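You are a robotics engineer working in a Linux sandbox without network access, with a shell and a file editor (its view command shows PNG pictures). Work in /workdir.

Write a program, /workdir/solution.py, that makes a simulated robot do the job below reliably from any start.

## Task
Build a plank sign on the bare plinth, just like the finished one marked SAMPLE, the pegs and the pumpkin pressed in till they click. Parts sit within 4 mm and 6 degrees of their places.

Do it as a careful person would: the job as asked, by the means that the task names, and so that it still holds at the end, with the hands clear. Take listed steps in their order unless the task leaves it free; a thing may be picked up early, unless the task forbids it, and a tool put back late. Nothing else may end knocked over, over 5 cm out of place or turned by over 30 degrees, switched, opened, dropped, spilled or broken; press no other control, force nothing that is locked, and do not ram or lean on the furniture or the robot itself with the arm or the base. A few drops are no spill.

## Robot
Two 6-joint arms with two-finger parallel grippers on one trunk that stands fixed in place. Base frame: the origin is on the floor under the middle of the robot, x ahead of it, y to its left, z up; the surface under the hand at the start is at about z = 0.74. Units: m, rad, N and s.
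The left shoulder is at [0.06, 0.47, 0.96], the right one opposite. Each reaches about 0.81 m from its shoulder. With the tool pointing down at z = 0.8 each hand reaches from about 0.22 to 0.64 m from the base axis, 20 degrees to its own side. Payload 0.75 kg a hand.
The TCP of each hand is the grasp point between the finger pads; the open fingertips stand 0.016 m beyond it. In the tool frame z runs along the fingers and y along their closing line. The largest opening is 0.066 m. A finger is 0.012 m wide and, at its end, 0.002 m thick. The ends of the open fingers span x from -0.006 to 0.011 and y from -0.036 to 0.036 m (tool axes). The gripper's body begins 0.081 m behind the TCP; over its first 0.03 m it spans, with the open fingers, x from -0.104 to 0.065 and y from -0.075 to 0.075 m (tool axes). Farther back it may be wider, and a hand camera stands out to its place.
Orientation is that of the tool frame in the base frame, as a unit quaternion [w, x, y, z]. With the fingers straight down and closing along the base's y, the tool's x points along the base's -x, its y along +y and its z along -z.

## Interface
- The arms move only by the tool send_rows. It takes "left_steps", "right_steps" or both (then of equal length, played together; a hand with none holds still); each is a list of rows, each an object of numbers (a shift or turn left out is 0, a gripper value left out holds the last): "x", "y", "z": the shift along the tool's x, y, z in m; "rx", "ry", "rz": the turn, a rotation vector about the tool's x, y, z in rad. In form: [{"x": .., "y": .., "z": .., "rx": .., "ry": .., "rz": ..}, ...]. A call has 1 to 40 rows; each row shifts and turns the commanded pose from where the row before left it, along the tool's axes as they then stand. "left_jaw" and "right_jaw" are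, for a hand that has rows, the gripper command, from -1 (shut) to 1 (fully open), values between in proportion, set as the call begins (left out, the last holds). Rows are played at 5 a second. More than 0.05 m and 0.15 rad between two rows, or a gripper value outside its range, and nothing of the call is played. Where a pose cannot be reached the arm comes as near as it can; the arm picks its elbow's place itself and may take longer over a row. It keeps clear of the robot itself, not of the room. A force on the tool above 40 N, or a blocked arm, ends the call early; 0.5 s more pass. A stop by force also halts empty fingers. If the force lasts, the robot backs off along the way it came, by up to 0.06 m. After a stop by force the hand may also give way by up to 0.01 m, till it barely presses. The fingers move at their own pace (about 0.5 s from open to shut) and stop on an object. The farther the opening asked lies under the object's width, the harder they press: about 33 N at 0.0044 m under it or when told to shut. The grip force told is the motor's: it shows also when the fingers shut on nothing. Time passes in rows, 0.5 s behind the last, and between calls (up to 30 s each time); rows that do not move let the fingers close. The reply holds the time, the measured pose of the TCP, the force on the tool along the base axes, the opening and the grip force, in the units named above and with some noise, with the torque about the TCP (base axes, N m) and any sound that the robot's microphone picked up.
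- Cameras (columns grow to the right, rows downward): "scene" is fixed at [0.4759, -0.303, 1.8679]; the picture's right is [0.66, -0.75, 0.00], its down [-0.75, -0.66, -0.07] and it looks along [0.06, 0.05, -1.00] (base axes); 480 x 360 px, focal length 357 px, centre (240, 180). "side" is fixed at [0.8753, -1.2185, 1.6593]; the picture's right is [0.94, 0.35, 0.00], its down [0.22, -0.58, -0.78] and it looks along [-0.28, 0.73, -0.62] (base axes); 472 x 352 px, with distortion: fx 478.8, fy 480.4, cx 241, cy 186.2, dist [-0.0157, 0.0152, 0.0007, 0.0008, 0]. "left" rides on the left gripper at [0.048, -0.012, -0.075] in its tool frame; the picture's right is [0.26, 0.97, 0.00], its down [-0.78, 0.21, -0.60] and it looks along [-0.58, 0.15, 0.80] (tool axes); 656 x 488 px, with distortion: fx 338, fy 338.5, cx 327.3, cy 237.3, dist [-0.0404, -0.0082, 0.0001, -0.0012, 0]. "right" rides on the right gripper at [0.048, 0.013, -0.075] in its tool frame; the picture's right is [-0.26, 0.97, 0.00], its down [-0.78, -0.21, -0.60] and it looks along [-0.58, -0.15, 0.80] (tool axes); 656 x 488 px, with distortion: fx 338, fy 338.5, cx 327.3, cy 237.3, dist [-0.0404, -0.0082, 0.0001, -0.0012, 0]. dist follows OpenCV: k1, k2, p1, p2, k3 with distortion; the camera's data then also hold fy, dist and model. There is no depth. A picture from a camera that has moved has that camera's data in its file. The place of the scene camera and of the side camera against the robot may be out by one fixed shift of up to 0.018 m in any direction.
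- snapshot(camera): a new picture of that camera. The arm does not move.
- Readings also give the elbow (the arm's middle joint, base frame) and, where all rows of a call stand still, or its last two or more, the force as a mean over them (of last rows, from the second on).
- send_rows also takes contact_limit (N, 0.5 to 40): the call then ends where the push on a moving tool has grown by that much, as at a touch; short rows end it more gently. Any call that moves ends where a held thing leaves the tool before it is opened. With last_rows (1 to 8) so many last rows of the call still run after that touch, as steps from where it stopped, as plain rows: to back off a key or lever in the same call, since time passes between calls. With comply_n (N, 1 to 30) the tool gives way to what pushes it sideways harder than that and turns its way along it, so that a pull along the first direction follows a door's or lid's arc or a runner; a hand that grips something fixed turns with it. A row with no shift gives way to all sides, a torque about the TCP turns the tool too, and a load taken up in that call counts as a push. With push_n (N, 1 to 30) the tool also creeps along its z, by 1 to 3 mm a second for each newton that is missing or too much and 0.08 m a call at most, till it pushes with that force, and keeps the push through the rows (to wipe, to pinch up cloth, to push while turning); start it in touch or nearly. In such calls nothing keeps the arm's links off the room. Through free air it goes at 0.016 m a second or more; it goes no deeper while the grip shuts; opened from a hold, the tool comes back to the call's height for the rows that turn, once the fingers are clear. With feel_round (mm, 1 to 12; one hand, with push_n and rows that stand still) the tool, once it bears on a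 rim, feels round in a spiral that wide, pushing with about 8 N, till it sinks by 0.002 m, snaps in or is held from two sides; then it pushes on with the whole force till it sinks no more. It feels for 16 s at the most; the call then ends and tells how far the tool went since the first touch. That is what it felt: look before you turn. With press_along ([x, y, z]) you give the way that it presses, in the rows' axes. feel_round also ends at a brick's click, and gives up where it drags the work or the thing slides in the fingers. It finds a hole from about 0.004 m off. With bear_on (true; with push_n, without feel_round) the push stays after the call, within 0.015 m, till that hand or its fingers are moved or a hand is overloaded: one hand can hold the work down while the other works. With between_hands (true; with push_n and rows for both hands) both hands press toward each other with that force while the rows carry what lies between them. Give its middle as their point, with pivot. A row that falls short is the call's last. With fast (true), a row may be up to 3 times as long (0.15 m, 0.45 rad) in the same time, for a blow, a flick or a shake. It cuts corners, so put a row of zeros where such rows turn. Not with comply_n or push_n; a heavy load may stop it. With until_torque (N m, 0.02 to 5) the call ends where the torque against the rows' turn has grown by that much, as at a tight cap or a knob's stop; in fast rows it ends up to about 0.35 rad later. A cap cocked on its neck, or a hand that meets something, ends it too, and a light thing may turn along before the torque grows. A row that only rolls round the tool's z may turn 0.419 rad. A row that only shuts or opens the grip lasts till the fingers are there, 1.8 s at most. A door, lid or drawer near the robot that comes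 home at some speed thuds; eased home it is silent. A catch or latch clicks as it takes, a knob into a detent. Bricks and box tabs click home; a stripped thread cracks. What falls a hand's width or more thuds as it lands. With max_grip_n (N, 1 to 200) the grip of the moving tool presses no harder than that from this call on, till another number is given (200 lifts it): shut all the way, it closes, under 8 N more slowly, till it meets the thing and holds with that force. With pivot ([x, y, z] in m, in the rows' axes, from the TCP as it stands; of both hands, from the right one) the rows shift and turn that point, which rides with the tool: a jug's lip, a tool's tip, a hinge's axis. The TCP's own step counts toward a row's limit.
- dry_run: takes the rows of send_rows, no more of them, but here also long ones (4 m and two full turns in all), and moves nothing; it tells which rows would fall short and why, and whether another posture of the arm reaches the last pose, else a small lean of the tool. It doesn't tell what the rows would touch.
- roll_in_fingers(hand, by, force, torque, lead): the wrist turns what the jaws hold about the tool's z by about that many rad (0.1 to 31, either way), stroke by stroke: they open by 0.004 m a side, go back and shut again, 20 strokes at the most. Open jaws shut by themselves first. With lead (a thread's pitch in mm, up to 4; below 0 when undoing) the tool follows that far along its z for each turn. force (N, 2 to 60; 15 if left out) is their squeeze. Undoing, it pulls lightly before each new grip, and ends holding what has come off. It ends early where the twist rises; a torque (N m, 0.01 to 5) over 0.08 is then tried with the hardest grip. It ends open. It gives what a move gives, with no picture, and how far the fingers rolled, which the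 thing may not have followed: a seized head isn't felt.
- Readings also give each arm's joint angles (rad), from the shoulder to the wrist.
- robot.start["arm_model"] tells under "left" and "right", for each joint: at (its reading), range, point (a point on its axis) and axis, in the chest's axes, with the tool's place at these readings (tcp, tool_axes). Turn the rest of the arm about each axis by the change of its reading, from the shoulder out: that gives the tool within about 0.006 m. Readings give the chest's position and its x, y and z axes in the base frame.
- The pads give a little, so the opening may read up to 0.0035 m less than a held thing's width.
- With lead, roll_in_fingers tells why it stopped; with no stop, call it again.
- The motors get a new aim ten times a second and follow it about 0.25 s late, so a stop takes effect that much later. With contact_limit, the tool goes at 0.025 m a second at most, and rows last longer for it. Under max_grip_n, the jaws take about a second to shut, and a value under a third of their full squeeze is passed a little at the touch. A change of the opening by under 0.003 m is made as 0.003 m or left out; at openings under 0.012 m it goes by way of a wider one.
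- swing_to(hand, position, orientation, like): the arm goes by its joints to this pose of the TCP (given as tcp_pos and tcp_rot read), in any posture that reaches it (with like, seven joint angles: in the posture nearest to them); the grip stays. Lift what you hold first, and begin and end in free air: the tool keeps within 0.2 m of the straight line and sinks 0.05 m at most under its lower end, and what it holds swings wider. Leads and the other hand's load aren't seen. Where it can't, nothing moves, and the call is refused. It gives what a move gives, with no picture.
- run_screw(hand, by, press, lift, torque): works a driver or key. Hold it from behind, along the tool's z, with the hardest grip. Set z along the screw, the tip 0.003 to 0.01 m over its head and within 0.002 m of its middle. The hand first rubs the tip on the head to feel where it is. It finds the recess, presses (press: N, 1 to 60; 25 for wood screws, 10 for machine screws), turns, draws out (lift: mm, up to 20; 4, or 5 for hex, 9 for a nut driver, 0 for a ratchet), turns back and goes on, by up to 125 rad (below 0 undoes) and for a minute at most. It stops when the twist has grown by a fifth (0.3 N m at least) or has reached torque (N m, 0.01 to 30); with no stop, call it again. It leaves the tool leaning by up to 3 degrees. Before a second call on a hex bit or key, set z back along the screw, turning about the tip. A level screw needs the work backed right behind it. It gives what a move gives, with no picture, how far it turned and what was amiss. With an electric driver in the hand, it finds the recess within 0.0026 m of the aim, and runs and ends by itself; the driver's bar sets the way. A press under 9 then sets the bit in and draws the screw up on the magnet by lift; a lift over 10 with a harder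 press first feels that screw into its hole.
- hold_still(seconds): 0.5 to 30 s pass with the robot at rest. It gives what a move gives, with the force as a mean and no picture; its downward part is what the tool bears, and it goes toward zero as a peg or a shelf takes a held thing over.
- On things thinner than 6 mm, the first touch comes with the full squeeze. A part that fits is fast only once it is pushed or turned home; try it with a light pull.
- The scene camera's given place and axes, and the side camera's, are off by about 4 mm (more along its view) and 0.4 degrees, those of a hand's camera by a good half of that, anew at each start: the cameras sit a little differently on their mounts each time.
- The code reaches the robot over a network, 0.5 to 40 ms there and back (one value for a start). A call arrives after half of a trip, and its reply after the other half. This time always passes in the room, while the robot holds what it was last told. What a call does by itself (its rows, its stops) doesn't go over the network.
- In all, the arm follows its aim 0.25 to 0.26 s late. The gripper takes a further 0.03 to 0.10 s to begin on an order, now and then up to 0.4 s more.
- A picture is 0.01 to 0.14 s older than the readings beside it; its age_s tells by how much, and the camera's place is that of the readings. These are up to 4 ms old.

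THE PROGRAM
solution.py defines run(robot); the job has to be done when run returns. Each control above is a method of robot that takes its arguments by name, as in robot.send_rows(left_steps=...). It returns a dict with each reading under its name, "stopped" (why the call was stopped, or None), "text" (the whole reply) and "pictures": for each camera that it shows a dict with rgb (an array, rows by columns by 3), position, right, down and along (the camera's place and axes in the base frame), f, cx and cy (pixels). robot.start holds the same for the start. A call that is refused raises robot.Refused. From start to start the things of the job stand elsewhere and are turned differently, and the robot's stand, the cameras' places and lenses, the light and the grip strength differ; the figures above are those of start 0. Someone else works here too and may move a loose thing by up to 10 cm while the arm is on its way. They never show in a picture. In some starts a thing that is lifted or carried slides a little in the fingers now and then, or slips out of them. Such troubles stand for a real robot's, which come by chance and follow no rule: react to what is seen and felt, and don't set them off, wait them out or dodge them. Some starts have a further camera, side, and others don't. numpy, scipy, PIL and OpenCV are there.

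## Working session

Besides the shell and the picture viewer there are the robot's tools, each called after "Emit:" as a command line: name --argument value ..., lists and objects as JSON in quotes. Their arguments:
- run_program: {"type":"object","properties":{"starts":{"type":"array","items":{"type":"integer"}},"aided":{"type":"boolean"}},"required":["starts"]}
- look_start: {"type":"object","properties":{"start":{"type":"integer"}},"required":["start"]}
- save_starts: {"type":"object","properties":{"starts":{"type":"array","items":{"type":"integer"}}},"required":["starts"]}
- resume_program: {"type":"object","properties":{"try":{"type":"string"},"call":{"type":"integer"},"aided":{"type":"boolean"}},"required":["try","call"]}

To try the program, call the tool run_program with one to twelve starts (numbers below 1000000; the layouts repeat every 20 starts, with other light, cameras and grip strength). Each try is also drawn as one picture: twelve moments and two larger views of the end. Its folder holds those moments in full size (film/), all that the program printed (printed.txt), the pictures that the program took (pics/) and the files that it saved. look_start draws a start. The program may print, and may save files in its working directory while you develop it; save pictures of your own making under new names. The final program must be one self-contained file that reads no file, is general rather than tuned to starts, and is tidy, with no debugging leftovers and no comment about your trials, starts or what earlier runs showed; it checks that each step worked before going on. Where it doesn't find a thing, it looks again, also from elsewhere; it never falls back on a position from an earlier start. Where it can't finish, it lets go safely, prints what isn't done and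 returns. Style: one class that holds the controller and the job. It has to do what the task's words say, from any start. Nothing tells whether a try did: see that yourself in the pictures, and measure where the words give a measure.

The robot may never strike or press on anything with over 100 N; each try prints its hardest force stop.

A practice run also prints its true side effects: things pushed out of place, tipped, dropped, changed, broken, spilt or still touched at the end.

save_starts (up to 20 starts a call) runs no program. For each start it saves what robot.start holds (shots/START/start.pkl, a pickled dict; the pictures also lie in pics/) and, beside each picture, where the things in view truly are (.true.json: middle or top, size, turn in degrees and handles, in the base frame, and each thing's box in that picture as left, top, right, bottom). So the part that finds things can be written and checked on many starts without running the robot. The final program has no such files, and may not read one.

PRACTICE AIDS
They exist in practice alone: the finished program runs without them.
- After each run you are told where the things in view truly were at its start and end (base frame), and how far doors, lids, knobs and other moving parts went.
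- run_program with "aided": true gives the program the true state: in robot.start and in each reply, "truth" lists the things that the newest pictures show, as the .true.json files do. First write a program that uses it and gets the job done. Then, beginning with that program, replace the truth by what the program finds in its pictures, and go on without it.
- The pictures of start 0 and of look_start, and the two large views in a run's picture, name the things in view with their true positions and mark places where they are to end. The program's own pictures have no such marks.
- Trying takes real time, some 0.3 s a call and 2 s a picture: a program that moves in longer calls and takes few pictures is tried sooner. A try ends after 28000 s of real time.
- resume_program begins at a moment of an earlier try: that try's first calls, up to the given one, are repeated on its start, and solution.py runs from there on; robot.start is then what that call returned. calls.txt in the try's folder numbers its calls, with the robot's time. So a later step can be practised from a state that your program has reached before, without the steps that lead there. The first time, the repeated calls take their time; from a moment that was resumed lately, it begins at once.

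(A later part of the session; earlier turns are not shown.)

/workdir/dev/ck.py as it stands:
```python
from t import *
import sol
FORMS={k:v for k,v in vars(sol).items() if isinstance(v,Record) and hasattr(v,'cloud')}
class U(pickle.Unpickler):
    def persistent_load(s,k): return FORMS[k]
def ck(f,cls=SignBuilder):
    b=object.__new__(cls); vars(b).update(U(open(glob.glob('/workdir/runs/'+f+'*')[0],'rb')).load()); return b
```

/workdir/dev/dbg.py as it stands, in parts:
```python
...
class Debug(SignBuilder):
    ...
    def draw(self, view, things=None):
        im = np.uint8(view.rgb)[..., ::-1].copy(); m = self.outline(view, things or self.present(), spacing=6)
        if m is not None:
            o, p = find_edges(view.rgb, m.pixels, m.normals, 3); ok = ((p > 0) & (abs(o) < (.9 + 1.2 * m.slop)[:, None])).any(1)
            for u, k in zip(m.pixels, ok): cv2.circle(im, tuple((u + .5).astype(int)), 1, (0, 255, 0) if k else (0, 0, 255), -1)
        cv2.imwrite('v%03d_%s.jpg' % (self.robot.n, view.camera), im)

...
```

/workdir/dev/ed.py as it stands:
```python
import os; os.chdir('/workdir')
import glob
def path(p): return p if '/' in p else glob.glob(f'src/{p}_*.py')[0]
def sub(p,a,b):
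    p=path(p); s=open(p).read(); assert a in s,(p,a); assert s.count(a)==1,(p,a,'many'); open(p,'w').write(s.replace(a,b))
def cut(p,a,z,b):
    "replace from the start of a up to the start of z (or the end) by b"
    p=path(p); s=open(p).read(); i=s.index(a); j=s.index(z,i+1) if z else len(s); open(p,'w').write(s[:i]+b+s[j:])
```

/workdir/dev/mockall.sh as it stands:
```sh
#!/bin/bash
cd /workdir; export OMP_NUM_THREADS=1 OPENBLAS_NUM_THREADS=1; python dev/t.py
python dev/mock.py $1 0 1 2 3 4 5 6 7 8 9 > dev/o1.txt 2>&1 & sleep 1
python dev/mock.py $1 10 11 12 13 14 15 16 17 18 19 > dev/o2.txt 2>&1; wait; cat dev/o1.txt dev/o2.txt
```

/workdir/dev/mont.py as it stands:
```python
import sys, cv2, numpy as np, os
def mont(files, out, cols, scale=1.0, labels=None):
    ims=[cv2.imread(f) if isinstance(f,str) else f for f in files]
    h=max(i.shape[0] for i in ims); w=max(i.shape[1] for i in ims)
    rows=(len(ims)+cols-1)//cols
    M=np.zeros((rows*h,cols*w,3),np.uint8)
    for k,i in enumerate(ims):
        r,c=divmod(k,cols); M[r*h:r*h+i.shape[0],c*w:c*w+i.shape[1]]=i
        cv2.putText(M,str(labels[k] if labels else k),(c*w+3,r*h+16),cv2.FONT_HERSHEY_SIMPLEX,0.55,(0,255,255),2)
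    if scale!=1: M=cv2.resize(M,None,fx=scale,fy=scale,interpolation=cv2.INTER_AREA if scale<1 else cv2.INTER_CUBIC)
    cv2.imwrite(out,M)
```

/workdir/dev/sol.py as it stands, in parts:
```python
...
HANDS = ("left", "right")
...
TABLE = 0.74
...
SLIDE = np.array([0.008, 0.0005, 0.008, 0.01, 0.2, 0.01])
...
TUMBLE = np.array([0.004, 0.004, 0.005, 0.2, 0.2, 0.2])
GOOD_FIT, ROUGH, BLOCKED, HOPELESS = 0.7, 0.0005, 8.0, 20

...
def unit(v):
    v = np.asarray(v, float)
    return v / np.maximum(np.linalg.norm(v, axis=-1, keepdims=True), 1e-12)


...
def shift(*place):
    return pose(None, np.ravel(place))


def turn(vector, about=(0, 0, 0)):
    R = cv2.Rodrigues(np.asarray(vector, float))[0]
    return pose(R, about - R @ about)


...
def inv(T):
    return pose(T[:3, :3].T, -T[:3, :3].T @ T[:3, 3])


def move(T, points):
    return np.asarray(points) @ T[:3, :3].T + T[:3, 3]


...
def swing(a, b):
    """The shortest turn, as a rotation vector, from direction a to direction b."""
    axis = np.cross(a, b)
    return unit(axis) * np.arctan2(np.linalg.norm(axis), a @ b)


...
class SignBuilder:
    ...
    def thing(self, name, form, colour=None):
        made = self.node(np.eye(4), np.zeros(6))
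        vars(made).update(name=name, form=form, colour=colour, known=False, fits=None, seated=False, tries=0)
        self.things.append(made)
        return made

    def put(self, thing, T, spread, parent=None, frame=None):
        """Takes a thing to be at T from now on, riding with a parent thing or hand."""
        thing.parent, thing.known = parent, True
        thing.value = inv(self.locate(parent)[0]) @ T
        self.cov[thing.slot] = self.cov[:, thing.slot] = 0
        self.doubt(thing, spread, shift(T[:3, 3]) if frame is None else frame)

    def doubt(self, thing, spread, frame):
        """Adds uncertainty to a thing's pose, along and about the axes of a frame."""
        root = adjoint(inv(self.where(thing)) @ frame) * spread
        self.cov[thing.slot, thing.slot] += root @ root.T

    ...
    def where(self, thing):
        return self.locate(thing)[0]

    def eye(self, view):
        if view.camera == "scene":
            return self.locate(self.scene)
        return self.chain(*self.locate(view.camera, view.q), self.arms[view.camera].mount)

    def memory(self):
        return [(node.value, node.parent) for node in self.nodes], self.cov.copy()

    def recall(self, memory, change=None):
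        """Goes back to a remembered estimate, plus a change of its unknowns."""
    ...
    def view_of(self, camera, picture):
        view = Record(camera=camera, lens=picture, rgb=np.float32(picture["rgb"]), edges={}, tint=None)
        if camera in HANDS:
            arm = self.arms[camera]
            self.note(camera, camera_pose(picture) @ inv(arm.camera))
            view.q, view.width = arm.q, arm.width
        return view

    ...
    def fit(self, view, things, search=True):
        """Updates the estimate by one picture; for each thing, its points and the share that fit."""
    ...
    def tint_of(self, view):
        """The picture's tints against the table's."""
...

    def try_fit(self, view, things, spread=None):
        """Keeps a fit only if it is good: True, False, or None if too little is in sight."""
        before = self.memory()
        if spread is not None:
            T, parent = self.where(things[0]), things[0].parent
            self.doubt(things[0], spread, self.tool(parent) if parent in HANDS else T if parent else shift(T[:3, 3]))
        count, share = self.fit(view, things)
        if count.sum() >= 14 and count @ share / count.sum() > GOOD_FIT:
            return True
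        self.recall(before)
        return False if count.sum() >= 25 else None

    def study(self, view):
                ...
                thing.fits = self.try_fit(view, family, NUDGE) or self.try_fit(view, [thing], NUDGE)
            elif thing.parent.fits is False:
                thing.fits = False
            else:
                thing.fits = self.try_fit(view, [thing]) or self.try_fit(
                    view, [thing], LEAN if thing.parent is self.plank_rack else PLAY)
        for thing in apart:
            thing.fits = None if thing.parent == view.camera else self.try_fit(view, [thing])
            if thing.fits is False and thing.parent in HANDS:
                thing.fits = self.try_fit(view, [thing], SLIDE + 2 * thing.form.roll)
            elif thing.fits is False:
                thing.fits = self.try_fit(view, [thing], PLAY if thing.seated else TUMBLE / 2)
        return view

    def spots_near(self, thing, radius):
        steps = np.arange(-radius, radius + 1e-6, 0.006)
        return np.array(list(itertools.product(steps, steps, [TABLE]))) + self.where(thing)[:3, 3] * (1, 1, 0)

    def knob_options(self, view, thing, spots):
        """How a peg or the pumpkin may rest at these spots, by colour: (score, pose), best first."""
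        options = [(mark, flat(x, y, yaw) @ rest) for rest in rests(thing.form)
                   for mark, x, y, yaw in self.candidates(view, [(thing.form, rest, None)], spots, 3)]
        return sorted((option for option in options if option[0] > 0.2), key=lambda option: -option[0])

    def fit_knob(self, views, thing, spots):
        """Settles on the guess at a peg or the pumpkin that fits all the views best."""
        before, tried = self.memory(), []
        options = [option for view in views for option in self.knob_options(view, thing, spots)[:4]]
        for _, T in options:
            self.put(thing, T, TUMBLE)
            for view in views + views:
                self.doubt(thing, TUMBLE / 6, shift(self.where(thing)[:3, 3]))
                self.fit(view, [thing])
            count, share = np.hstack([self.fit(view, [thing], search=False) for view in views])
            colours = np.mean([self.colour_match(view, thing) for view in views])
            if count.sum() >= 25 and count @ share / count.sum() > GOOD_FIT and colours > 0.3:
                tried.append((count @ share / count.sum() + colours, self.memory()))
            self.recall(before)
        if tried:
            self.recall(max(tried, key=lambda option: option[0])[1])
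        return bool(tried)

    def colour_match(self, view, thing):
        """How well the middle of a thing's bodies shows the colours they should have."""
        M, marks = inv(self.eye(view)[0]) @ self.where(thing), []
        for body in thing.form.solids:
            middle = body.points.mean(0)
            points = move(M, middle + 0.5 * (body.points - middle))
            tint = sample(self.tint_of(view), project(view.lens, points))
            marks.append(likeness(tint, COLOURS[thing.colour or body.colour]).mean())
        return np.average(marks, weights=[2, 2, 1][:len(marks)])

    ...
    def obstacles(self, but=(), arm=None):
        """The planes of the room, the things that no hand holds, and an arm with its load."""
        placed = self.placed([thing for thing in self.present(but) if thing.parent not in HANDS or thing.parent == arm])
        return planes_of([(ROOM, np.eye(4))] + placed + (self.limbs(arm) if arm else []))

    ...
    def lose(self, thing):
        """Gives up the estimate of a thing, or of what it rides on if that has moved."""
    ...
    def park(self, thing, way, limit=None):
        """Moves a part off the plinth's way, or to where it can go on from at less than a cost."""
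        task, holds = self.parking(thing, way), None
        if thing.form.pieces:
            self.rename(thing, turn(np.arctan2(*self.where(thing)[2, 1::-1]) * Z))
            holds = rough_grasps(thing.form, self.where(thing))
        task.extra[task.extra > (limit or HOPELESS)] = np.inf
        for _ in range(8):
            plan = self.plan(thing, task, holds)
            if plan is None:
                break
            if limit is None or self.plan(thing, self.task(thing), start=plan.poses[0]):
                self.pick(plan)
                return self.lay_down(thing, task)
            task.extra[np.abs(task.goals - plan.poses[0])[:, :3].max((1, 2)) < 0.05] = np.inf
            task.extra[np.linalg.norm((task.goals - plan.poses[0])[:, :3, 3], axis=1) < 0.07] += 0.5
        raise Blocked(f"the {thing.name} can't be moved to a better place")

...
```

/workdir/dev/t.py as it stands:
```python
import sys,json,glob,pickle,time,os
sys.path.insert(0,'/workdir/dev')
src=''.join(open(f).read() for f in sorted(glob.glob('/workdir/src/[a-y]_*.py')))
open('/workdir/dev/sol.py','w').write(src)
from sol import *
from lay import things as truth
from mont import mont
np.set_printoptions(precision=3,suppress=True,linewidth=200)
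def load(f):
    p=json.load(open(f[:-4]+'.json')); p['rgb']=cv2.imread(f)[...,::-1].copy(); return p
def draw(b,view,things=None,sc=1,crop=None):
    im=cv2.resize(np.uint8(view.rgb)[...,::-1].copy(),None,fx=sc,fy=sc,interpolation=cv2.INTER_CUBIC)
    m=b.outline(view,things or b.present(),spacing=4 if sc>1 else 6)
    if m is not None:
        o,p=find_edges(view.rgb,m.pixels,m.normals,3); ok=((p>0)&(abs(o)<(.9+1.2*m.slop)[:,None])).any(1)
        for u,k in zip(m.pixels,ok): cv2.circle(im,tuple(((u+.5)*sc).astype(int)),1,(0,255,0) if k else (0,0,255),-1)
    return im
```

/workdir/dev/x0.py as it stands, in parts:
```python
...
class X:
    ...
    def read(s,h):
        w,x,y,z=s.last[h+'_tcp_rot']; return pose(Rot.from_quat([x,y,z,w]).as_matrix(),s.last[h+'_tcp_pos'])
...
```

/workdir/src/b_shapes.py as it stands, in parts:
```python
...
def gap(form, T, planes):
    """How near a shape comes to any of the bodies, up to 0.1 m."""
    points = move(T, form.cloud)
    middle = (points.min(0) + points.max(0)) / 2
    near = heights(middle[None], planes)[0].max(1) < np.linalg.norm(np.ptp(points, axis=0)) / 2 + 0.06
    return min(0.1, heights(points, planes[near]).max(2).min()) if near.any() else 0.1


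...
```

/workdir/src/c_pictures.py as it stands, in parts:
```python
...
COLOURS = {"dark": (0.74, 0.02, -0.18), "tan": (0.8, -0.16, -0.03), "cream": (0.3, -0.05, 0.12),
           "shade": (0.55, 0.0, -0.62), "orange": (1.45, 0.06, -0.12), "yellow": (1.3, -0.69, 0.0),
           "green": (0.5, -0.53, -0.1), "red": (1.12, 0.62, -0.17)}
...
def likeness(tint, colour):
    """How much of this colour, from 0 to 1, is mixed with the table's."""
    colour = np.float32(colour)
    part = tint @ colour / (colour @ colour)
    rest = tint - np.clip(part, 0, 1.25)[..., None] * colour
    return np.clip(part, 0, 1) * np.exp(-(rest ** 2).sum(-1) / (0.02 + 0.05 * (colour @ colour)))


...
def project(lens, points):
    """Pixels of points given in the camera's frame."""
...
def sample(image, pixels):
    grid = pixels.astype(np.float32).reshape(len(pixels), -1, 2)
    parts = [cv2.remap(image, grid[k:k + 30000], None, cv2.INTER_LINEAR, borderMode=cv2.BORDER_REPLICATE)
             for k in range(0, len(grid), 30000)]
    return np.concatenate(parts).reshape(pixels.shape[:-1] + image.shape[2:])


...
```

```bash
cd /workdir; cat dev/mock.py; python - <<'E'
import json,glob,numpy as np
for s in range(20):
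    f=glob.glob(f'shots/{s}/pics/*scene*.true.json')[0]
    T=json.load(open(f)); T=T['things'] if isinstance(T,dict) else T
    if s==0: print([t['name'] for t in T])
    print(s,[(t['name'][:8],np.round(t['centre'],3).tolist(),t.get('tilt')) for t in T if ('peg' in t['name'] or 'pumpkin' in t['name']) and 'rack' not in t['name'] and t['centre'][2]>0.766 and t['centre'][2]<0.9])
E
```

```text
"""Ideal-robot test of the planning on the saved layouts (optionally jittered)."""
from t import *
import traceback
class Mock(SignBuilder):
    def __init__(s,lay,seed=0,jit=0):
        st=pickle.load(open(f'/workdir/shots/{lay}/start.pkl','rb')); super().__init__(Record(start=st,Refused=KeyError))
        s.out=[]; s.rows=0; s.calls=0; s.snaps=0; r=np.random.default_rng(seed*100+lay); TR=truth(lay)
        get=lambda n:[t for t in TR if n in t['name']]
        P=lambda t:flat(*t['centre'][:2],np.radians(t['yaw']))
        pr=P(get('green plank')[0]); a,b=sorted(get('grooved post'),key=lambda t:-t['centre'][1])
        qr=flat(*(np.add(a['centre'],b['centre'])[:2]/2),np.radians(b['yaw']))@shift(0,-.05,0)
        sp=np.full(6,1e-4); s.cov*=1e-2
        s.put(s.plank_rack,pr,sp); s.put(s.post_rack,qr,sp); s.put(s.plinth,P(get('bare')[0]),sp)
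        s.put(s.sample,flat(max(.79,pr[0,3]+.26),pr[1,3]+.02,np.radians(-78)),sp); s.put(s.rail,P(get('rail')[0])@rests(RAIL)[0],sp)
        s.posts[0].value=s.posts[0].value@turn(-np.pi/2*Z)
        for p in s.posts: p.form=POST
        s.planks=[s.planks[k] for k in(2,4,0,3,1)]
        for th,L in((s.pegs[0],get('cream')[:1]),(s.pegs[1],get('cream')[1:]),([s.pumpkin][0],get('orange wooden'))):
            t=L[0] if L else dict(centre=[.4,-.62,.76],tilt=84)
            for _ in range(50):
                T=flat(*t['centre'][:2],r.uniform(-np.pi,np.pi))@rests(th.form)[2 if t['tilt']<20 else 0]
                T=T@shift(0,0,.012 if th.form is PEG else .004)
                if t['centre'][2]>.772 and t['tilt']>20: T=shift(0,0,.016)@T
                if gap(th.form,T,planes_of(s.placed(s.present())))>-.001: break
            s.put(th,T,sp)
        s.table=np.zeros(MAP_SIZE,np.uint8); s.table[50:345,48:235]=1
        for h,a in s.arms.items(): a.q=a.sent=s.resting(h); a.anchored=True
    def say(s,*a): s.out.append(' '.join('%.2f'%x if isinstance(x,(float,np.floating)) else str(x) for x in a))
    def follow(s,hand,path,pace=1.,tremble=0,push=None):
        a=s.arms[hand]; s.rows+=len(spaced([a.q]+list(path),pace))+max(2,tremble); s.calls+=1; a.q=a.sent=path[-1]; s.sounds.append('snap')
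    def jaws(s,hand,w): s.arms[hand].width=w or s.grip-.002; s.rows+=2; s.calls+=1
    def snap(s,c): s.snaps+=1; return Record(camera=c,lens=s.lenses[c],q=s.arms[c].q,width=s.arms[c].width)
    def study(s,v):
        G=s.present(but=[s.sample]); m=s.outline(v,G)
        for t in G: t.fits=None
        if m is not None:
            gain=weighed(m,m.weight)@m.across@s.cov; s.cov=s.cov-s.cov@np.linalg.solve(np.eye(len(gain))+gain,gain)
            for t,n in zip(G,np.bincount(m.owner,minlength=len(G))): t.fits=True if n>=14 else None
        return v
    def take_hold(s,p):
        s.grip=p.hold.width; T=s.where(p.thing)@p.way
        skew=0 if p.thing.form.pieces else np.degrees(untwist(inv(p.hold.T)@p.way)[3])
        s.say(' ',p.thing.name[:3]+p.thing.name[-1],p.hand[0],'c%.1f'%getattr(p,'cost',0),'t%.0f'%np.degrees(np.arccos(-np.clip(p.hold.T[2,2],-1,1))),*(['SKEW%.0f'%skew] if abs(skew)>1 else []),*(['cl%.0f'%np.degrees(np.arcsin(T[2,1]))] if p.thing.form.pieces and abs(T[2,1])>.1 else []))
        super().take_hold(p)
    def park(s,t,*a): s.say('| PARK'); super().park(t,*a); s.say('->%.2f,%.2f'%tuple(s.where(t)[:2,3]))
    def overview(s): pass
    def search(s,t,v): t.known=True; s.say('!!SEARCH',t.name)
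    def drag(s,way): s.say('| DRAG',len(way),'->%.2f %.2f %.0f'%(*way[-1][:2,3],np.degrees(yaw_of(way[-1])))); super().drag(way)
    def mount(s,t): s.say('|'); super().mount(t)
    def survey(s): pass
    def anchor(s,h): pass
    def attempt(s,*a):
        r=super().attempt(*a)
        if not r and s.trouble is not getattr(s,'last',0): s.last=s.trouble; s.say('!!',str(s.trouble))
        return r
    def guide(s,t,poses,step=.004,force=0,point=0*Z,tremble=8): super().guide(t,[shift(0,0,-.005*(force in(2.5,3.5)))@T for T in poses],step,force,point,tremble)
    def route(s,h,g,pl):
        r=super().route(h,g,pl); a=s.arms[h]
        if r is None: s.say('NOROUTE',*[s.room(h,q,pl,load=a.held and (a.held.form,a.held.value))*1e3 for q in(a.q,g)],a.width*1e3,s.tool(h)[:3,3],s.tool(h,g)[:3,3])
        return r
if __name__=='__main__':
    seed=int(sys.argv[1])
    for lay in map(int,sys.argv[2:]):
        b=Mock(lay,seed); t0=time.time()
        try: b.build(); res='ok' if all(t.seated for t in b.pegs+[b.pumpkin]) else 'KNOBS'
        except Trouble as e: res='FAIL '+str(e)+' @'+'>'.join(f.name for f in traceback.extract_tb(e.__traceback__)[2:] if 'sol.py' in f.filename)
        print(lay,res,'cpu %.0f sim %.0f snaps %d'%(time.time()-t0,b.rows*.2+b.calls*.5,b.snaps),' '.join(b.out).replace('   ',' ') if res!="ok" or os.environ.get("V") else " ".join(o for o in b.out if "|" in o and len(o)>1 or "!!" in o or "SKEW" in o),flush=True)
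['bare sign plinth', 'grooved post', 'grooved post', 'green plank', 'orange plank', 'white plank', 'red plank', 'yellow plank', 'sign cap rail', 'cream pumpkin peg', 'cream pumpkin peg', 'orange wooden pumpkin', 'plank rack', 'post and peg rack']
0 []
1 [('cream pu', [0.305, -0.369, 0.774], 2)]
2 [('orange w', [0.256, 0.051, 0.778], 84)]
3 []
4 []
5 [('cream pu', [0.392, -0.279, 0.775], 2)]
6 []
7 []
8 []
9 [('cream pu', [0.5, -0.458, 0.774], 4)]
10 []
11 []
12 []
13 []
14 []
15 []
16 []
17 []
18 []
19 []
```

```bash
cd /workdir; cat dev/m.py; ls runs/039_start61/v0[3-5]*; python dev/m.py 039_start61 2 0.9 56 58 48 50
```

```text
import sys,glob
from mont import mont
run=glob.glob(f'/workdir/runs/{sys.argv[1]}*')[0]; cols=int(sys.argv[2]); sc=float(sys.argv[3])
fs=[]
for a in sys.argv[4:]:
    if '-' in a:
        lo,hi=map(int,a.split('-')); fs+=[f for f in sorted(glob.glob(run+'/v*.jpg')) if lo<=int(f.split('/')[-1][1:].split('_')[0])<=hi]
    else: fs+=sorted(glob.glob(run+'/v%03d*.jpg'%int(a)))
mont(fs,'/workdir/dev/a.png',cols,sc,[f.split('/')[-1][:-4] for f in fs])
runs/039_start61/v030_right.jpg
runs/039_start61/v032_right.jpg
runs/039_start61/v032_scene.jpg
runs/039_start61/v034_left.jpg
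runs/039_start61/v036_left.jpg
runs/039_start61/v038_left.jpg
runs/039_start61/v040_left.jpg
runs/039_start61/v042_left.jpg
runs/039_start61/v044_left.jpg
runs/039_start61/v046_right.jpg
runs/039_start61/v048_right.jpg
runs/039_start61/v050_right.jpg
runs/039_start61/v052_right.jpg
runs/039_start61/v054_right.jpg
runs/039_start61/v056_right.jpg
runs/039_start61/v058_right.jpg
```

View /workdir/dev/a.png

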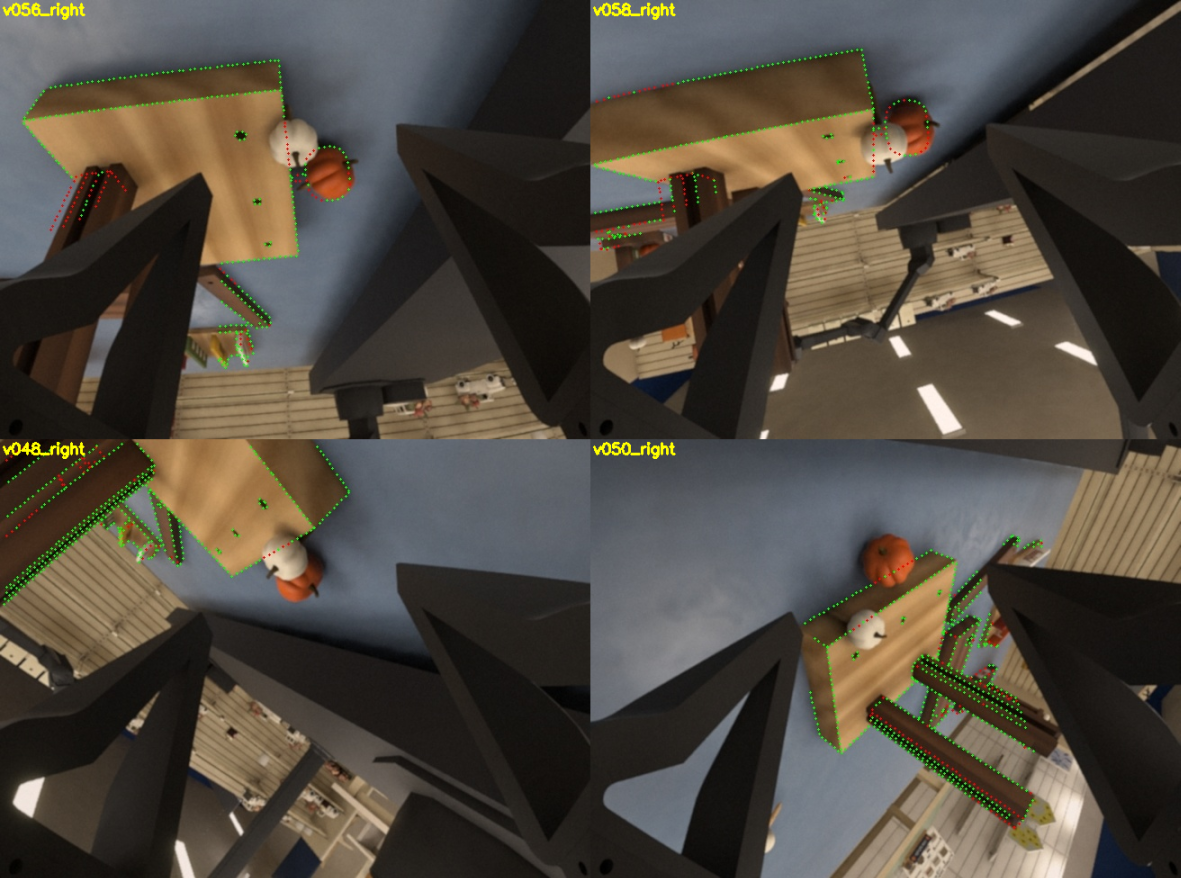

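```bash
cd /workdir/dev; cat > e_.py <<'E'
from ed import *
cut('e','    def fit_knob(','    def colour_match','''    def triangulate(self, views, thing, spots):
        """Guesses at a peg or the pumpkin over these spots, however it leans, from its colours in several views."""
        def shown(points, colour):
            return np.array([likeness(sample(self.tint_of(view), project(view.lens, move(inv(self.eye(view)[0]), points))),
                                      COLOURS[colour]) for view in views])

        form, axes, found = thing.form, unit(self.rng.normal(size=(400, 3))), []
        heads = (spots[:, None] + np.outer(np.arange(0.012, 0.07, 0.004), Z)).reshape(-1, 3)
        marks = shown(heads[:, None] + form.half_height * axes[:30], form.solids[0].colour).mean(2).prod(0)
        head = heads[marks >= 0.9 * marks.max()].mean(0)
        axes = axes[head[2] + form.tip * axes[:, 2] > TABLE - 0.005]
        marks = sum(shown(head + axes[:, None] * np.linspace(*body.points[:2, 2], 7)[1:-1, None], body.colour).mean((0, 2))
                    for body in form.solids[1:])
        for axis in axes[np.argsort(-marks)]:
            if all(axis @ T[:3, 2] < 0.8 for T in found):
                found.append(shift(head) @ turn(swing(Z, axis)))
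        return found[:4]

    def fit_knob(self, views, thing, spots):
        """Settles on the guess at a peg or the pumpkin that fits all the views best."""
        before, tried, planes = self.memory(), [], self.obstacles(but=[thing])
        options = [T for view in views for _, T in self.knob_options(view, thing, spots)[:3]]
        for T in options + (self.triangulate(views, thing, spots) if len(views) > 1 else []):
            self.put(thing, T, TUMBLE)
            for view in views + views:
                self.doubt(thing, TUMBLE / 6, shift(self.where(thing)[:3, 3]))
                self.fit(view, [thing])
            count, share = np.hstack([self.fit(view, [thing], search=False) for view in views])
            colours = np.mean([self.colour_match(view, thing) for view in views])
            sunk = max(0, -0.003 - gap(thing.form, self.where(thing), planes))
            if count.sum() >= 25 and count @ share / count.sum() > GOOD_FIT and colours > 0.3:
                tried.append((count @ share / count.sum() + colours + np.log(count.sum()) / 4 - 50 * sunk, self.memory()))
            self.recall(before)
        if tried:
            self.recall(max(tried, key=lambda option: option[0])[1])
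        return bool(tried)

''')
E
python e_.py; cd /workdir; cat > dev/t7.py <<'E'
from ck import *
def raw_for(run,k):
    vf=[f for f in glob.glob(f'/workdir/runs/{run}/v%03d_*.jpg'%k) if 'scene' not in f][0]; cam=vf[:-4].split('_')[-1]
    raws=sorted(glob.glob(f'/workdir/runs/{run}/pics/*{cam}.png')); raws=[r for r in raws if int(r.split('/')[-1].split('_')[0])<=k]
    im=cv2.imread(vf)[::8,::8].astype(int)
    return cam,load(min(raws[-(len(raws) if k<120 else 200):],key=lambda r:np.abs(cv2.imread(r)[::8,::8]-im).mean()))
if __name__=='__main__':
  ims=[]
  for run in sys.argv[1:]:
    f=sorted(glob.glob(f'/workdir/runs/{run}/ck_*draw_near*'))[0]; n=int(f.split('ck_')[1][:3]); lines=open(f'/workdir/runs/{run}/log.txt').read().split('\n')
    k=0
    for i,l in enumerate(lines):
        if l.startswith('> fit_knob') and int(l.split('@')[1].split()[0])<=n and 'True' in lines[i+1]:
            b=ck(run+'/'+f.split('/')[-1]); t=([b.pumpkin]+b.pegs)[k]; k+=1
            vs=[b.view_of(*raw_for(run,int(x.split()[1]))) for x in lines[i-2:i] if x.startswith('  see')]
            old=b.where(t); sp=b.spots_near(t,.042); t.known=False
            for o in ([b.pumpkin]+b.pegs)[k:]: o.known=False
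            t0=time.time(); r=b.fit_knob(vs,t,sp)
            print(run,t.name,r,old[:3,3],old[:3,2],'->',b.where(t)[:3,3],b.where(t)[:3,2],'%.1f'%(time.time()-t0))
            for v in vs:
                c=project(v.lens,move(inv(b.eye(v)[0]),b.where(t)[:3,3])); ims.append(cv2.getRectSubPix(draw(b,v,[t],2),(220,220),tuple(map(float,2*c))))
  ims+=[ims[0]*0]*(-len(ims)%6); cv2.imwrite('/workdir/dev/a.png',np.vstack([np.hstack(ims[k:k+6]) for k in range(0,len(ims),6)]))
E
cd dev; python t7.py 039_start61 039_start32 037_start49 037_start41
```

```text
039_start61 pumpkin False [ 0.269 -0.315  0.761] [-0.927 -0.348  0.138] -> [ 0.269 -0.315  0.761] [-0.927 -0.348  0.138] 1.6
039_start61 peg False [ 0.551 -0.479  0.754] [ 0.677 -0.735  0.036] -> [ 0.551 -0.479  0.754] [ 0.677 -0.735  0.036] 0.7
039_start61 peg True [ 0.294 -0.34   0.753] [-0.885  0.434  0.169] -> [ 0.302 -0.369  0.787] [-0.  0.  1.] 1.7
039_start32 pumpkin False [ 0.545 -0.371  0.76 ] [-0.998 -0.064 -0.017] -> [ 0.545 -0.371  0.76 ] [-0.998 -0.064 -0.017] 2.1
039_start32 peg True [ 0.368 -0.209  0.755] [ 0.89  -0.449  0.081] -> [ 0.368 -0.209  0.756] [ 0.873 -0.458  0.168] 2.9
039_start32 peg True [ 0.678 -0.453  0.755] [-0.461 -0.885  0.073] -> [ 0.679 -0.453  0.755] [-0.458 -0.88   0.124] 2.7
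037_start49 pumpkin True [ 0.505 -0.211  0.762] [ 0.673 -0.735  0.078] -> [ 0.505 -0.213  0.763] [ 0.667 -0.742  0.066] 2.7
037_start49 peg False [ 0.503 -0.461  0.787] [-0.001 -0.072  0.997] -> [ 0.503 -0.461  0.787] [-0.001 -0.072  0.997] 1.2
037_start49 peg True [ 0.389 -0.141  0.756] [-0.115  0.987  0.114] -> [ 0.39  -0.141  0.758] [-0.122  0.985  0.124] 2.7
037_start41 pumpkin True [ 0.268 -0.315  0.762] [-0.699 -0.708  0.103] -> [ 0.265 -0.318  0.763] [-0.729 -0.654  0.201] 2.0
037_start41 peg True [ 0.303 -0.369  0.789] [-0.05  -0.023  0.999] -> [ 0.303 -0.37   0.788] [-0.037  0.008  0.999] 3.0
037_start41 peg False [ 0.546 -0.478  0.756] [ 0.619 -0.777  0.115] -> [ 0.546 -0.478  0.756] [ 0.619 -0.777  0.115] 0.5
```

View /workdir/dev/a.png

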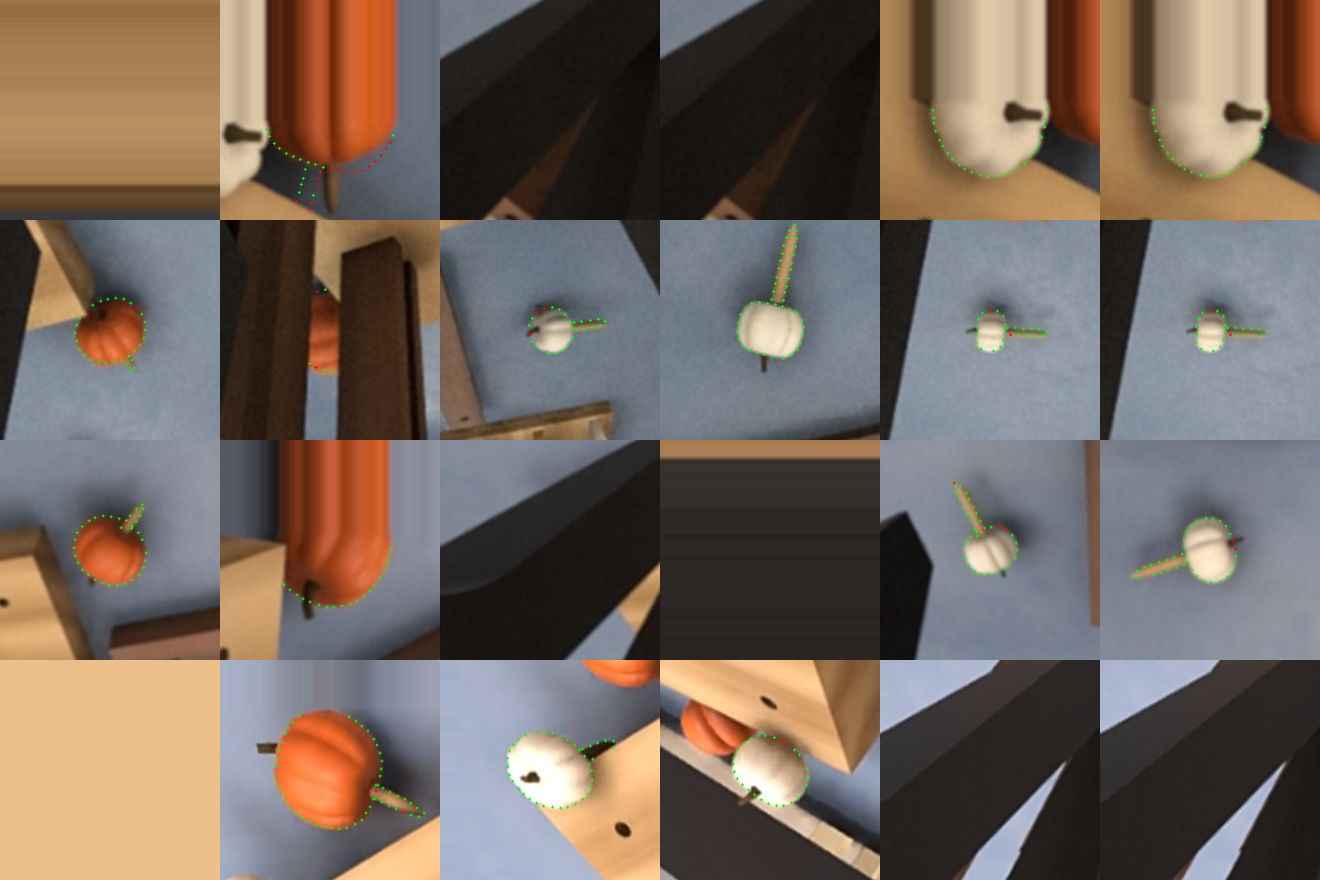

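```bash
cd /workdir; ls runs/039_start61/pics/*.png | xargs -n1 basename | tr '\n' ' '; ls runs/039_start61/v*.jpg | wc -l; du -sh runs; df -h /workdir | tail -1
```

```text
000_left.png 000_right.png 000_scene.png 000_side.png 006_scene.png 009_left.png 012_left.png 015_left.png 018_left.png 021_left.png 024_left.png 027_left.png 031_right.png 034_right.png 037_right.png 040_right.png 043_right.png 045_right.png 048_left.png 050_left.png 053_left.png 055_left.png 058_left.png 060_left.png 063_right.png 065_right.png 068_right.png 070_right.png 073_right.png 075_right.png 078_right.png 081_left.png 099_right.png 111_right.png 116_left.png 128_left.png 131_right.png 132_right.png 134_right.png 138_scene.png 140_right.png 142_right.png 146_right.png 161_right.png 176_right.png 188_left.png 190_left.png 196_left.png 217_right.png 229_left.png 232_left.png 237_left.png 260_right.png 271_left.png 277_left.png 281_left.png 286_left.png 289_right.png 300_left.png 305_left.png 308_left.png 314_left.png 317_right.png 328_left.png 330_left.png 332_left.png 337_left.png 354_right.png 364_left.png 366_left.png 371_left.png 391_right.png 399_left.png 402_left.png 407_left.png 426_left.png 435_right.png 437_right.png 440_right.png 446_right.png 449_left.png 460_right.png 462_right.png 467_right.png 472_right.png 475_left.png 485_right.png 487_right.png 490_right.png 495_right.png 497_right.png 502_right.png 505_left.png 518_right.png 520_right.png 522_right.png 524_right.png 527_right.png 536_left.png 545_right.png 548_right.png 553_right.png 558_right.png 561_left.png 571_right.png 573_right.png 579_right.png 584_right.png 588_left.png 599_right.png 604_right.png 609_right.png 613_right.png 623_left.png 625_left.png 630_left.png 636_left.png 647_right.png 657_left.png 659_left.png 661_left.png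 666_left.png 686_right.png 694_left.png 696_left.png 698_left.png 703_left.png 718_left.png 720_left.png 722_left.png 725_left.png 727_left.png 729_left.png 734_left.png 754_right.png 763_left.png 765_left.png 767_left.png 771_left.png 136
1.8G	runs
/dev/vda        252G  3.6G   78G   5% /
```

```bash
cd /workdir/dev; python - <<'E'
s=open('t7.py').read()
s=s.replace("; raws=[r for r in raws if int(r.split('/')[-1].split('_')[0])<=k]","; raws=[r for r in raws if k-2<=int(r.split('/')[-1].split('_')[0])<=k*1.7+12]").replace("raws[-(len(raws) if k<120 else 200):]","raws")
open('t7.py','w').write(s)
E
python t7.py 039_start61 039_start32 037_start49 037_start41
```

```text
039_start61 pumpkin True [ 0.269 -0.315  0.761] [-0.927 -0.348  0.138] -> [ 0.268 -0.319  0.763] [-0.494 -0.86  -0.128] 3.2
039_start61 peg True [ 0.551 -0.479  0.754] [ 0.677 -0.735  0.036] -> [ 0.548 -0.479  0.755] [ 0.645 -0.759  0.081] 2.7
039_start61 peg False [ 0.294 -0.34   0.753] [-0.885  0.434  0.169] -> [ 0.294 -0.34   0.753] [-0.885  0.434  0.169] 3.1
039_start32 pumpkin True [ 0.545 -0.371  0.76 ] [-0.998 -0.064 -0.017] -> [ 0.548 -0.371  0.762] [-0.995 -0.044  0.089] 3.2
039_start32 peg True [ 0.368 -0.209  0.755] [ 0.89  -0.449  0.081] -> [ 0.368 -0.209  0.755] [ 0.888 -0.451  0.093] 3.2
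039_start32 peg True [ 0.678 -0.453  0.755] [-0.461 -0.885  0.073] -> [ 0.678 -0.453  0.755] [-0.462 -0.885  0.053] 3.4
037_start49 pumpkin True [ 0.505 -0.211  0.762] [ 0.673 -0.735  0.078] -> [ 0.506 -0.213  0.762] [ 0.67  -0.736  0.099] 3.2
037_start49 peg True [ 0.503 -0.461  0.787] [-0.001 -0.072  0.997] -> [ 0.506 -0.461  0.787] [ 0.007 -0.072  0.997] 3.7
037_start49 peg True [ 0.389 -0.141  0.756] [-0.115  0.987  0.114] -> [ 0.39  -0.141  0.756] [-0.113  0.987  0.112] 4.2
037_start41 pumpkin True [ 0.268 -0.315  0.762] [-0.699 -0.708  0.103] -> [ 0.266 -0.316  0.763] [-0.704 -0.699  0.126] 2.9
037_start41 peg True [ 0.303 -0.369  0.789] [-0.05  -0.023  0.999] -> [ 0.304 -0.368  0.788] [-0.055 -0.026  0.998] 3.0
037_start41 peg True [ 0.546 -0.478  0.756] [ 0.619 -0.777  0.115] -> [ 0.545 -0.476  0.756] [ 0.612 -0.781  0.121] 2.6
```

View /workdir/dev/a.png

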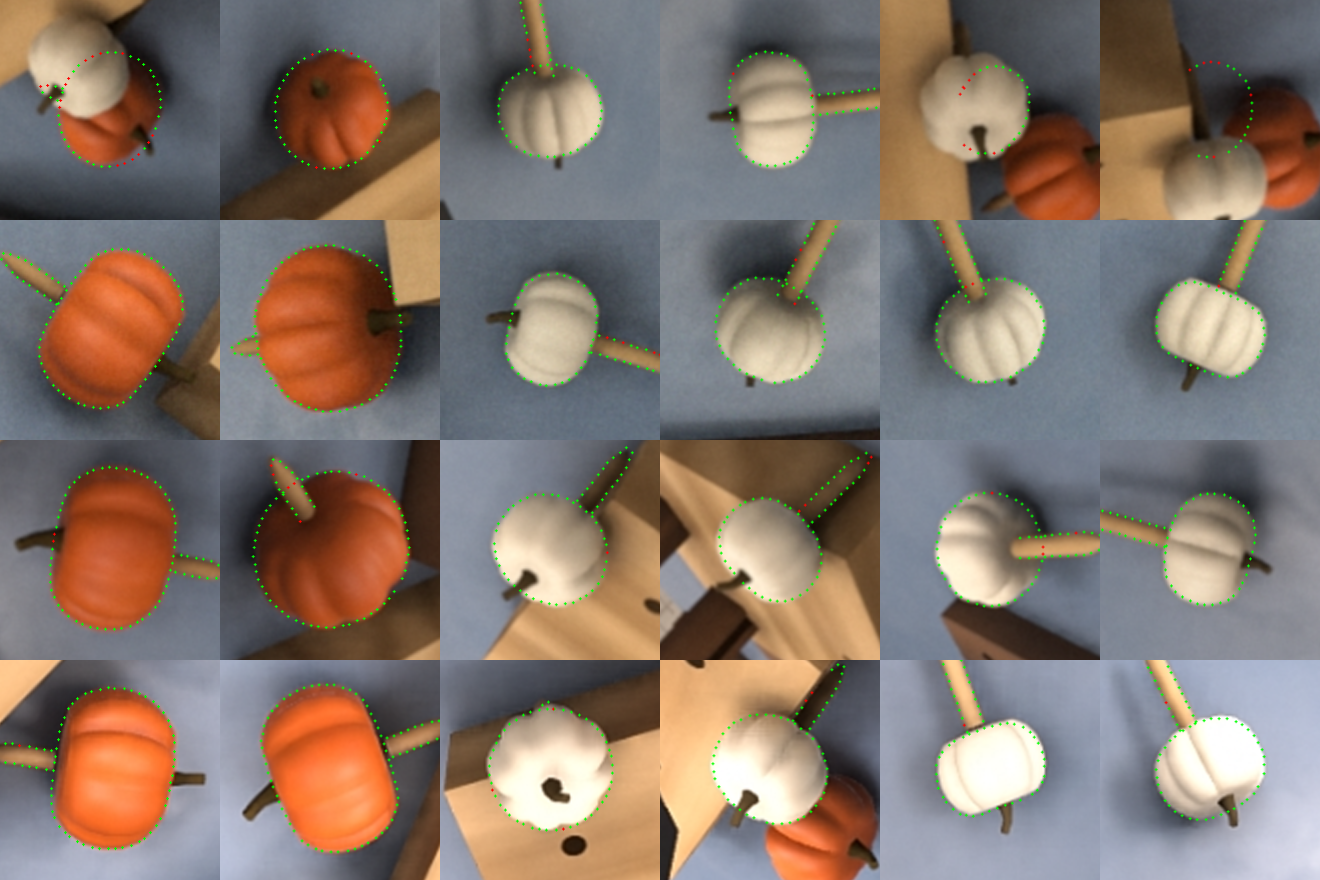

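```bash
cd /workdir/dev; cat > t8.py <<'E'
from t7 import *
b=ck('039_start61/ck_058'); t=b.pegs[1]; vs=[b.view_of(*raw_for('039_start61',k)) for k in (56,58)]
sp=b.spots_near(t,.042); t.known=False; before=b.memory()
for v in vs:
    c=project(v.lens,move(inv(b.eye(v)[0]),[.303,-.369,.788])).astype(int); print(b.tint_of(v)[c[1]-12:c[1]+12:6,c[0]-12:c[0]+12:8].reshape(-1,3).mean(0), v.rgb[c[1],c[0]], b.tint_of(v)[20,300])
for T in b.triangulate(vs,t,sp)+[shift(.303,-.369,.787)]:
    b.put(t,T,TUMBLE)
    for v in vs+vs: b.doubt(t,TUMBLE/6,shift(b.where(t)[:3,3])); b.fit(v,[t])
    print(T[:3,3],T[:3,2],b.where(t)[:3,3],b.where(t)[:3,2],[b.fit(v,[t],search=False) for v in vs],[b.colour_match(v,t) for v in vs]); b.recall(before)
E
python t8.py
```

```text
[ 0.411 -0.08   0.119] [210. 189. 159.] [-0.01   0.021 -0.02 ]
[ 0.416 -0.092  0.016] [152. 133. 107.] [-0.076  0.013 -0.051]
[ 0.303 -0.363  0.786] [-0.908 -0.363  0.212] [ 0.304 -0.369  0.789] [-0.95   0.073  0.303] [(array([54]), array([0.317])), (array([54]), array([0.373]))] [np.float64(0.6935397077351808), np.float64(0.5736571371555328)]
[ 0.303 -0.363  0.786] [-0.899 -0.11  -0.424] [ 0.303 -0.367  0.785] [-0.893  0.371 -0.254] [(array([54]), array([0.444])), (array([51]), array([0.399]))] [np.float64(0.5437438279390335), np.float64(0.5158643618226051)]
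[ 0.303 -0.363  0.786] [-0.407  0.589  0.698] [ 0.303 -0.364  0.786] [-0.237  0.848  0.475] [(array([50]), array([0.44])), (array([46]), array([0.704]))] [np.float64(0.4333778381347656), np.float64(0.2841667801141739)]
[ 0.303 -0.363  0.786] [-0.622 -0.716 -0.316] [ 0.304 -0.367  0.785] [-0.233 -0.905 -0.355] [(array([48]), array([0.33])), (array([37]), array([0.639]))] [np.float64(0.6847920194268227), np.float64(0.4252089440822601)]
[ 0.303 -0.369  0.787] [0. 0. 1.] [ 0.304 -0.37   0.787] [-0.079  0.058  0.995] [(array([40]), array([0.838])), (array([43]), array([0.905]))] [np.float64(0.45398822650313375), np.float64(0.2972472220659256)]
```

```bash
cd /workdir/dev; cat > e_.py <<'E'
from ed import *
cut('e','        def shown(points, colour):','    def fit_knob','''        def shown(points, body):
            maps = [likeness(self.tint_of(view), COLOURS[body.colour]) for view in views]
            if body is not form.solids[0]:
                maps = [image - cv2.blur(image, (25, 25)) for image in maps]
            return np.array([sample(image, project(view.lens, move(inv(self.eye(view)[0]), points)))
                             for image, view in zip(maps, views)])

        form, axes, found = thing.form, unit(self.rng.normal(size=(600, 3))), [Z]
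        heads = (spots[:, None] + np.outer(np.arange(0.012, 0.07, 0.004), Z)).reshape(-1, 3)
        marks = shown(heads[:, None] + form.radius * 0.85 * axes[:40], form.solids[0]).mean(2).prod(0)
        head = heads[marks >= 0.9 * marks.max()].mean(0)
        axes = axes[head[2] + form.tip * axes[:, 2] > TABLE - 0.005]
        marks = sum(shown(head + axes[:, None] * np.linspace(*body.points[:2, 2], 7)[1:-1, None], body).mean((0, 2))
                    for body in form.solids[1:])
        for axis in axes[np.argsort(-marks)]:
            if len(found) < 5 and (np.dot(found, axis) < 0.85).all():
                found.append(axis)
        return [shift(head) @ turn(swing(Z, axis)) for axis in found]

''')
sub('e','''            if thing.fits is False and thing.parent in HANDS:
                thing.fits = self.try_fit(view, [thing], SLIDE + 2 * thing.form.roll)
''','''            if thing.fits is False and thing.parent in HANDS:
                thing.fits = (self.try_fit(view, [thing], SLIDE + 2 * thing.form.roll)
                              or self.try_fit(view, [thing], enough=FAIR_FIT))
''')
sub('e','''    def try_fit(self, view, things, spread=None):''','''    def try_fit(self, view, things, spread=None, enough=GOOD_FIT):''')
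sub('e','''count @ share / count.sum() > GOOD_FIT:
            return True''','''count @ share / count.sum() > enough:
            return True''')
sub('a','GOOD_FIT, ROUGH, BLOCKED, HOPELESS = 0.7, 0.0005, 8.0, 20','GOOD_FIT, FAIR_FIT, ROUGH, BLOCKED, HOPELESS = 0.7, 0.6, 0.0005, 8.0, 20')
sub('j','''                if plan is None:
                    raise
''','''                if plan is None and thing.form.pieces and thing.tries < 3:
                    self.lose(thing)
                if plan is None:
                    raise
''')
E
python e_.py; python t8.py;  python t7.py 039_start61 | cut -c1-150; cd ..; sed -i 's/force in(2.5,3.5)/force in(3,3.5,6,9)/' dev/mock.py; (dev/mockall.sh 3 > dev/mock_out.txt 2>&1 &)
```

```text
[ 0.411 -0.08   0.119] [210. 189. 159.] [-0.01   0.021 -0.02 ]
[ 0.416 -0.092  0.016] [152. 133. 107.] [-0.076  0.013 -0.051]
[ 0.3   -0.358  0.782] [0. 0. 1.] [ 0.304 -0.364  0.785] [-0.17   0.154  0.973] [(array([38]), array([0.713])), (array([36]), array([0.751]))] [np.float64(0.5979331225156784), np.float64(0.42833050787448884)]
[ 0.3   -0.358  0.782] [ 0.238  0.251 -0.938] [ 0.304 -0.367  0.786] [-0.043  0.448 -0.893] [(array([42]), array([0.751])), (array([52]), array([0.608]))] [np.float64(0.42109783850610255), np.float64(0.29394621551036837)]
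[ 0.3   -0.358  0.782] [-0.344  0.878  0.332] [ 0.303 -0.363  0.784] [-0.334  0.921  0.198] [(array([56]), array([0.422])), (array([46]), array([0.595]))] [np.float64(0.600582680106163), np.float64(0.45418988950550554)]
[ 0.3   -0.358  0.782] [ 0.269 -0.327 -0.906] [ 0.303 -0.365  0.786] [ 0.039 -0.241 -0.97 ] [(array([54]), array([0.736])), (array([54]), array([0.426]))] [np.float64(0.41694140806794167), np.float64(0.3475908815860748)]
[ 0.3   -0.358  0.782] [-0.332 -0.842 -0.426] [ 0.304 -0.361  0.785] [ 0.12  -0.716 -0.688] [(array([52]), array([0.545])), (array([42]), array([0.506]))] [np.float64(0.3685910366475582), np.float64(0.3007406305987388)]
[ 0.303 -0.369  0.787] [0. 0. 1.] [ 0.304 -0.37   0.788] [-0.077  0.062  0.995] [(array([41]), array([0.935])), (array([43]), array([0.905]))] [np.float64(0.46778422594070435), np.float64(0.3042158454656601)]
039_start61 pumpkin True [ 0.269 -0.315  0.761] [-0.927 -0.348  0.138] -> [ 0.269 -0.316  0.762] [ 0.25  -0.722  0.645] 3.5
039_start61 peg True [ 0.551 -0.479  0.754] [ 0.677 -0.735  0.036] -> [ 0.549 -0.479  0.755] [ 0.615 -0.78   0.116] 3.3
039_start61 peg True [ 0.294 -0.34   0.753] [-0.885  0.434  0.169] -> [ 0.306 -0.367  0.787] [-0.259  0.028  0.965] 3.7
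```

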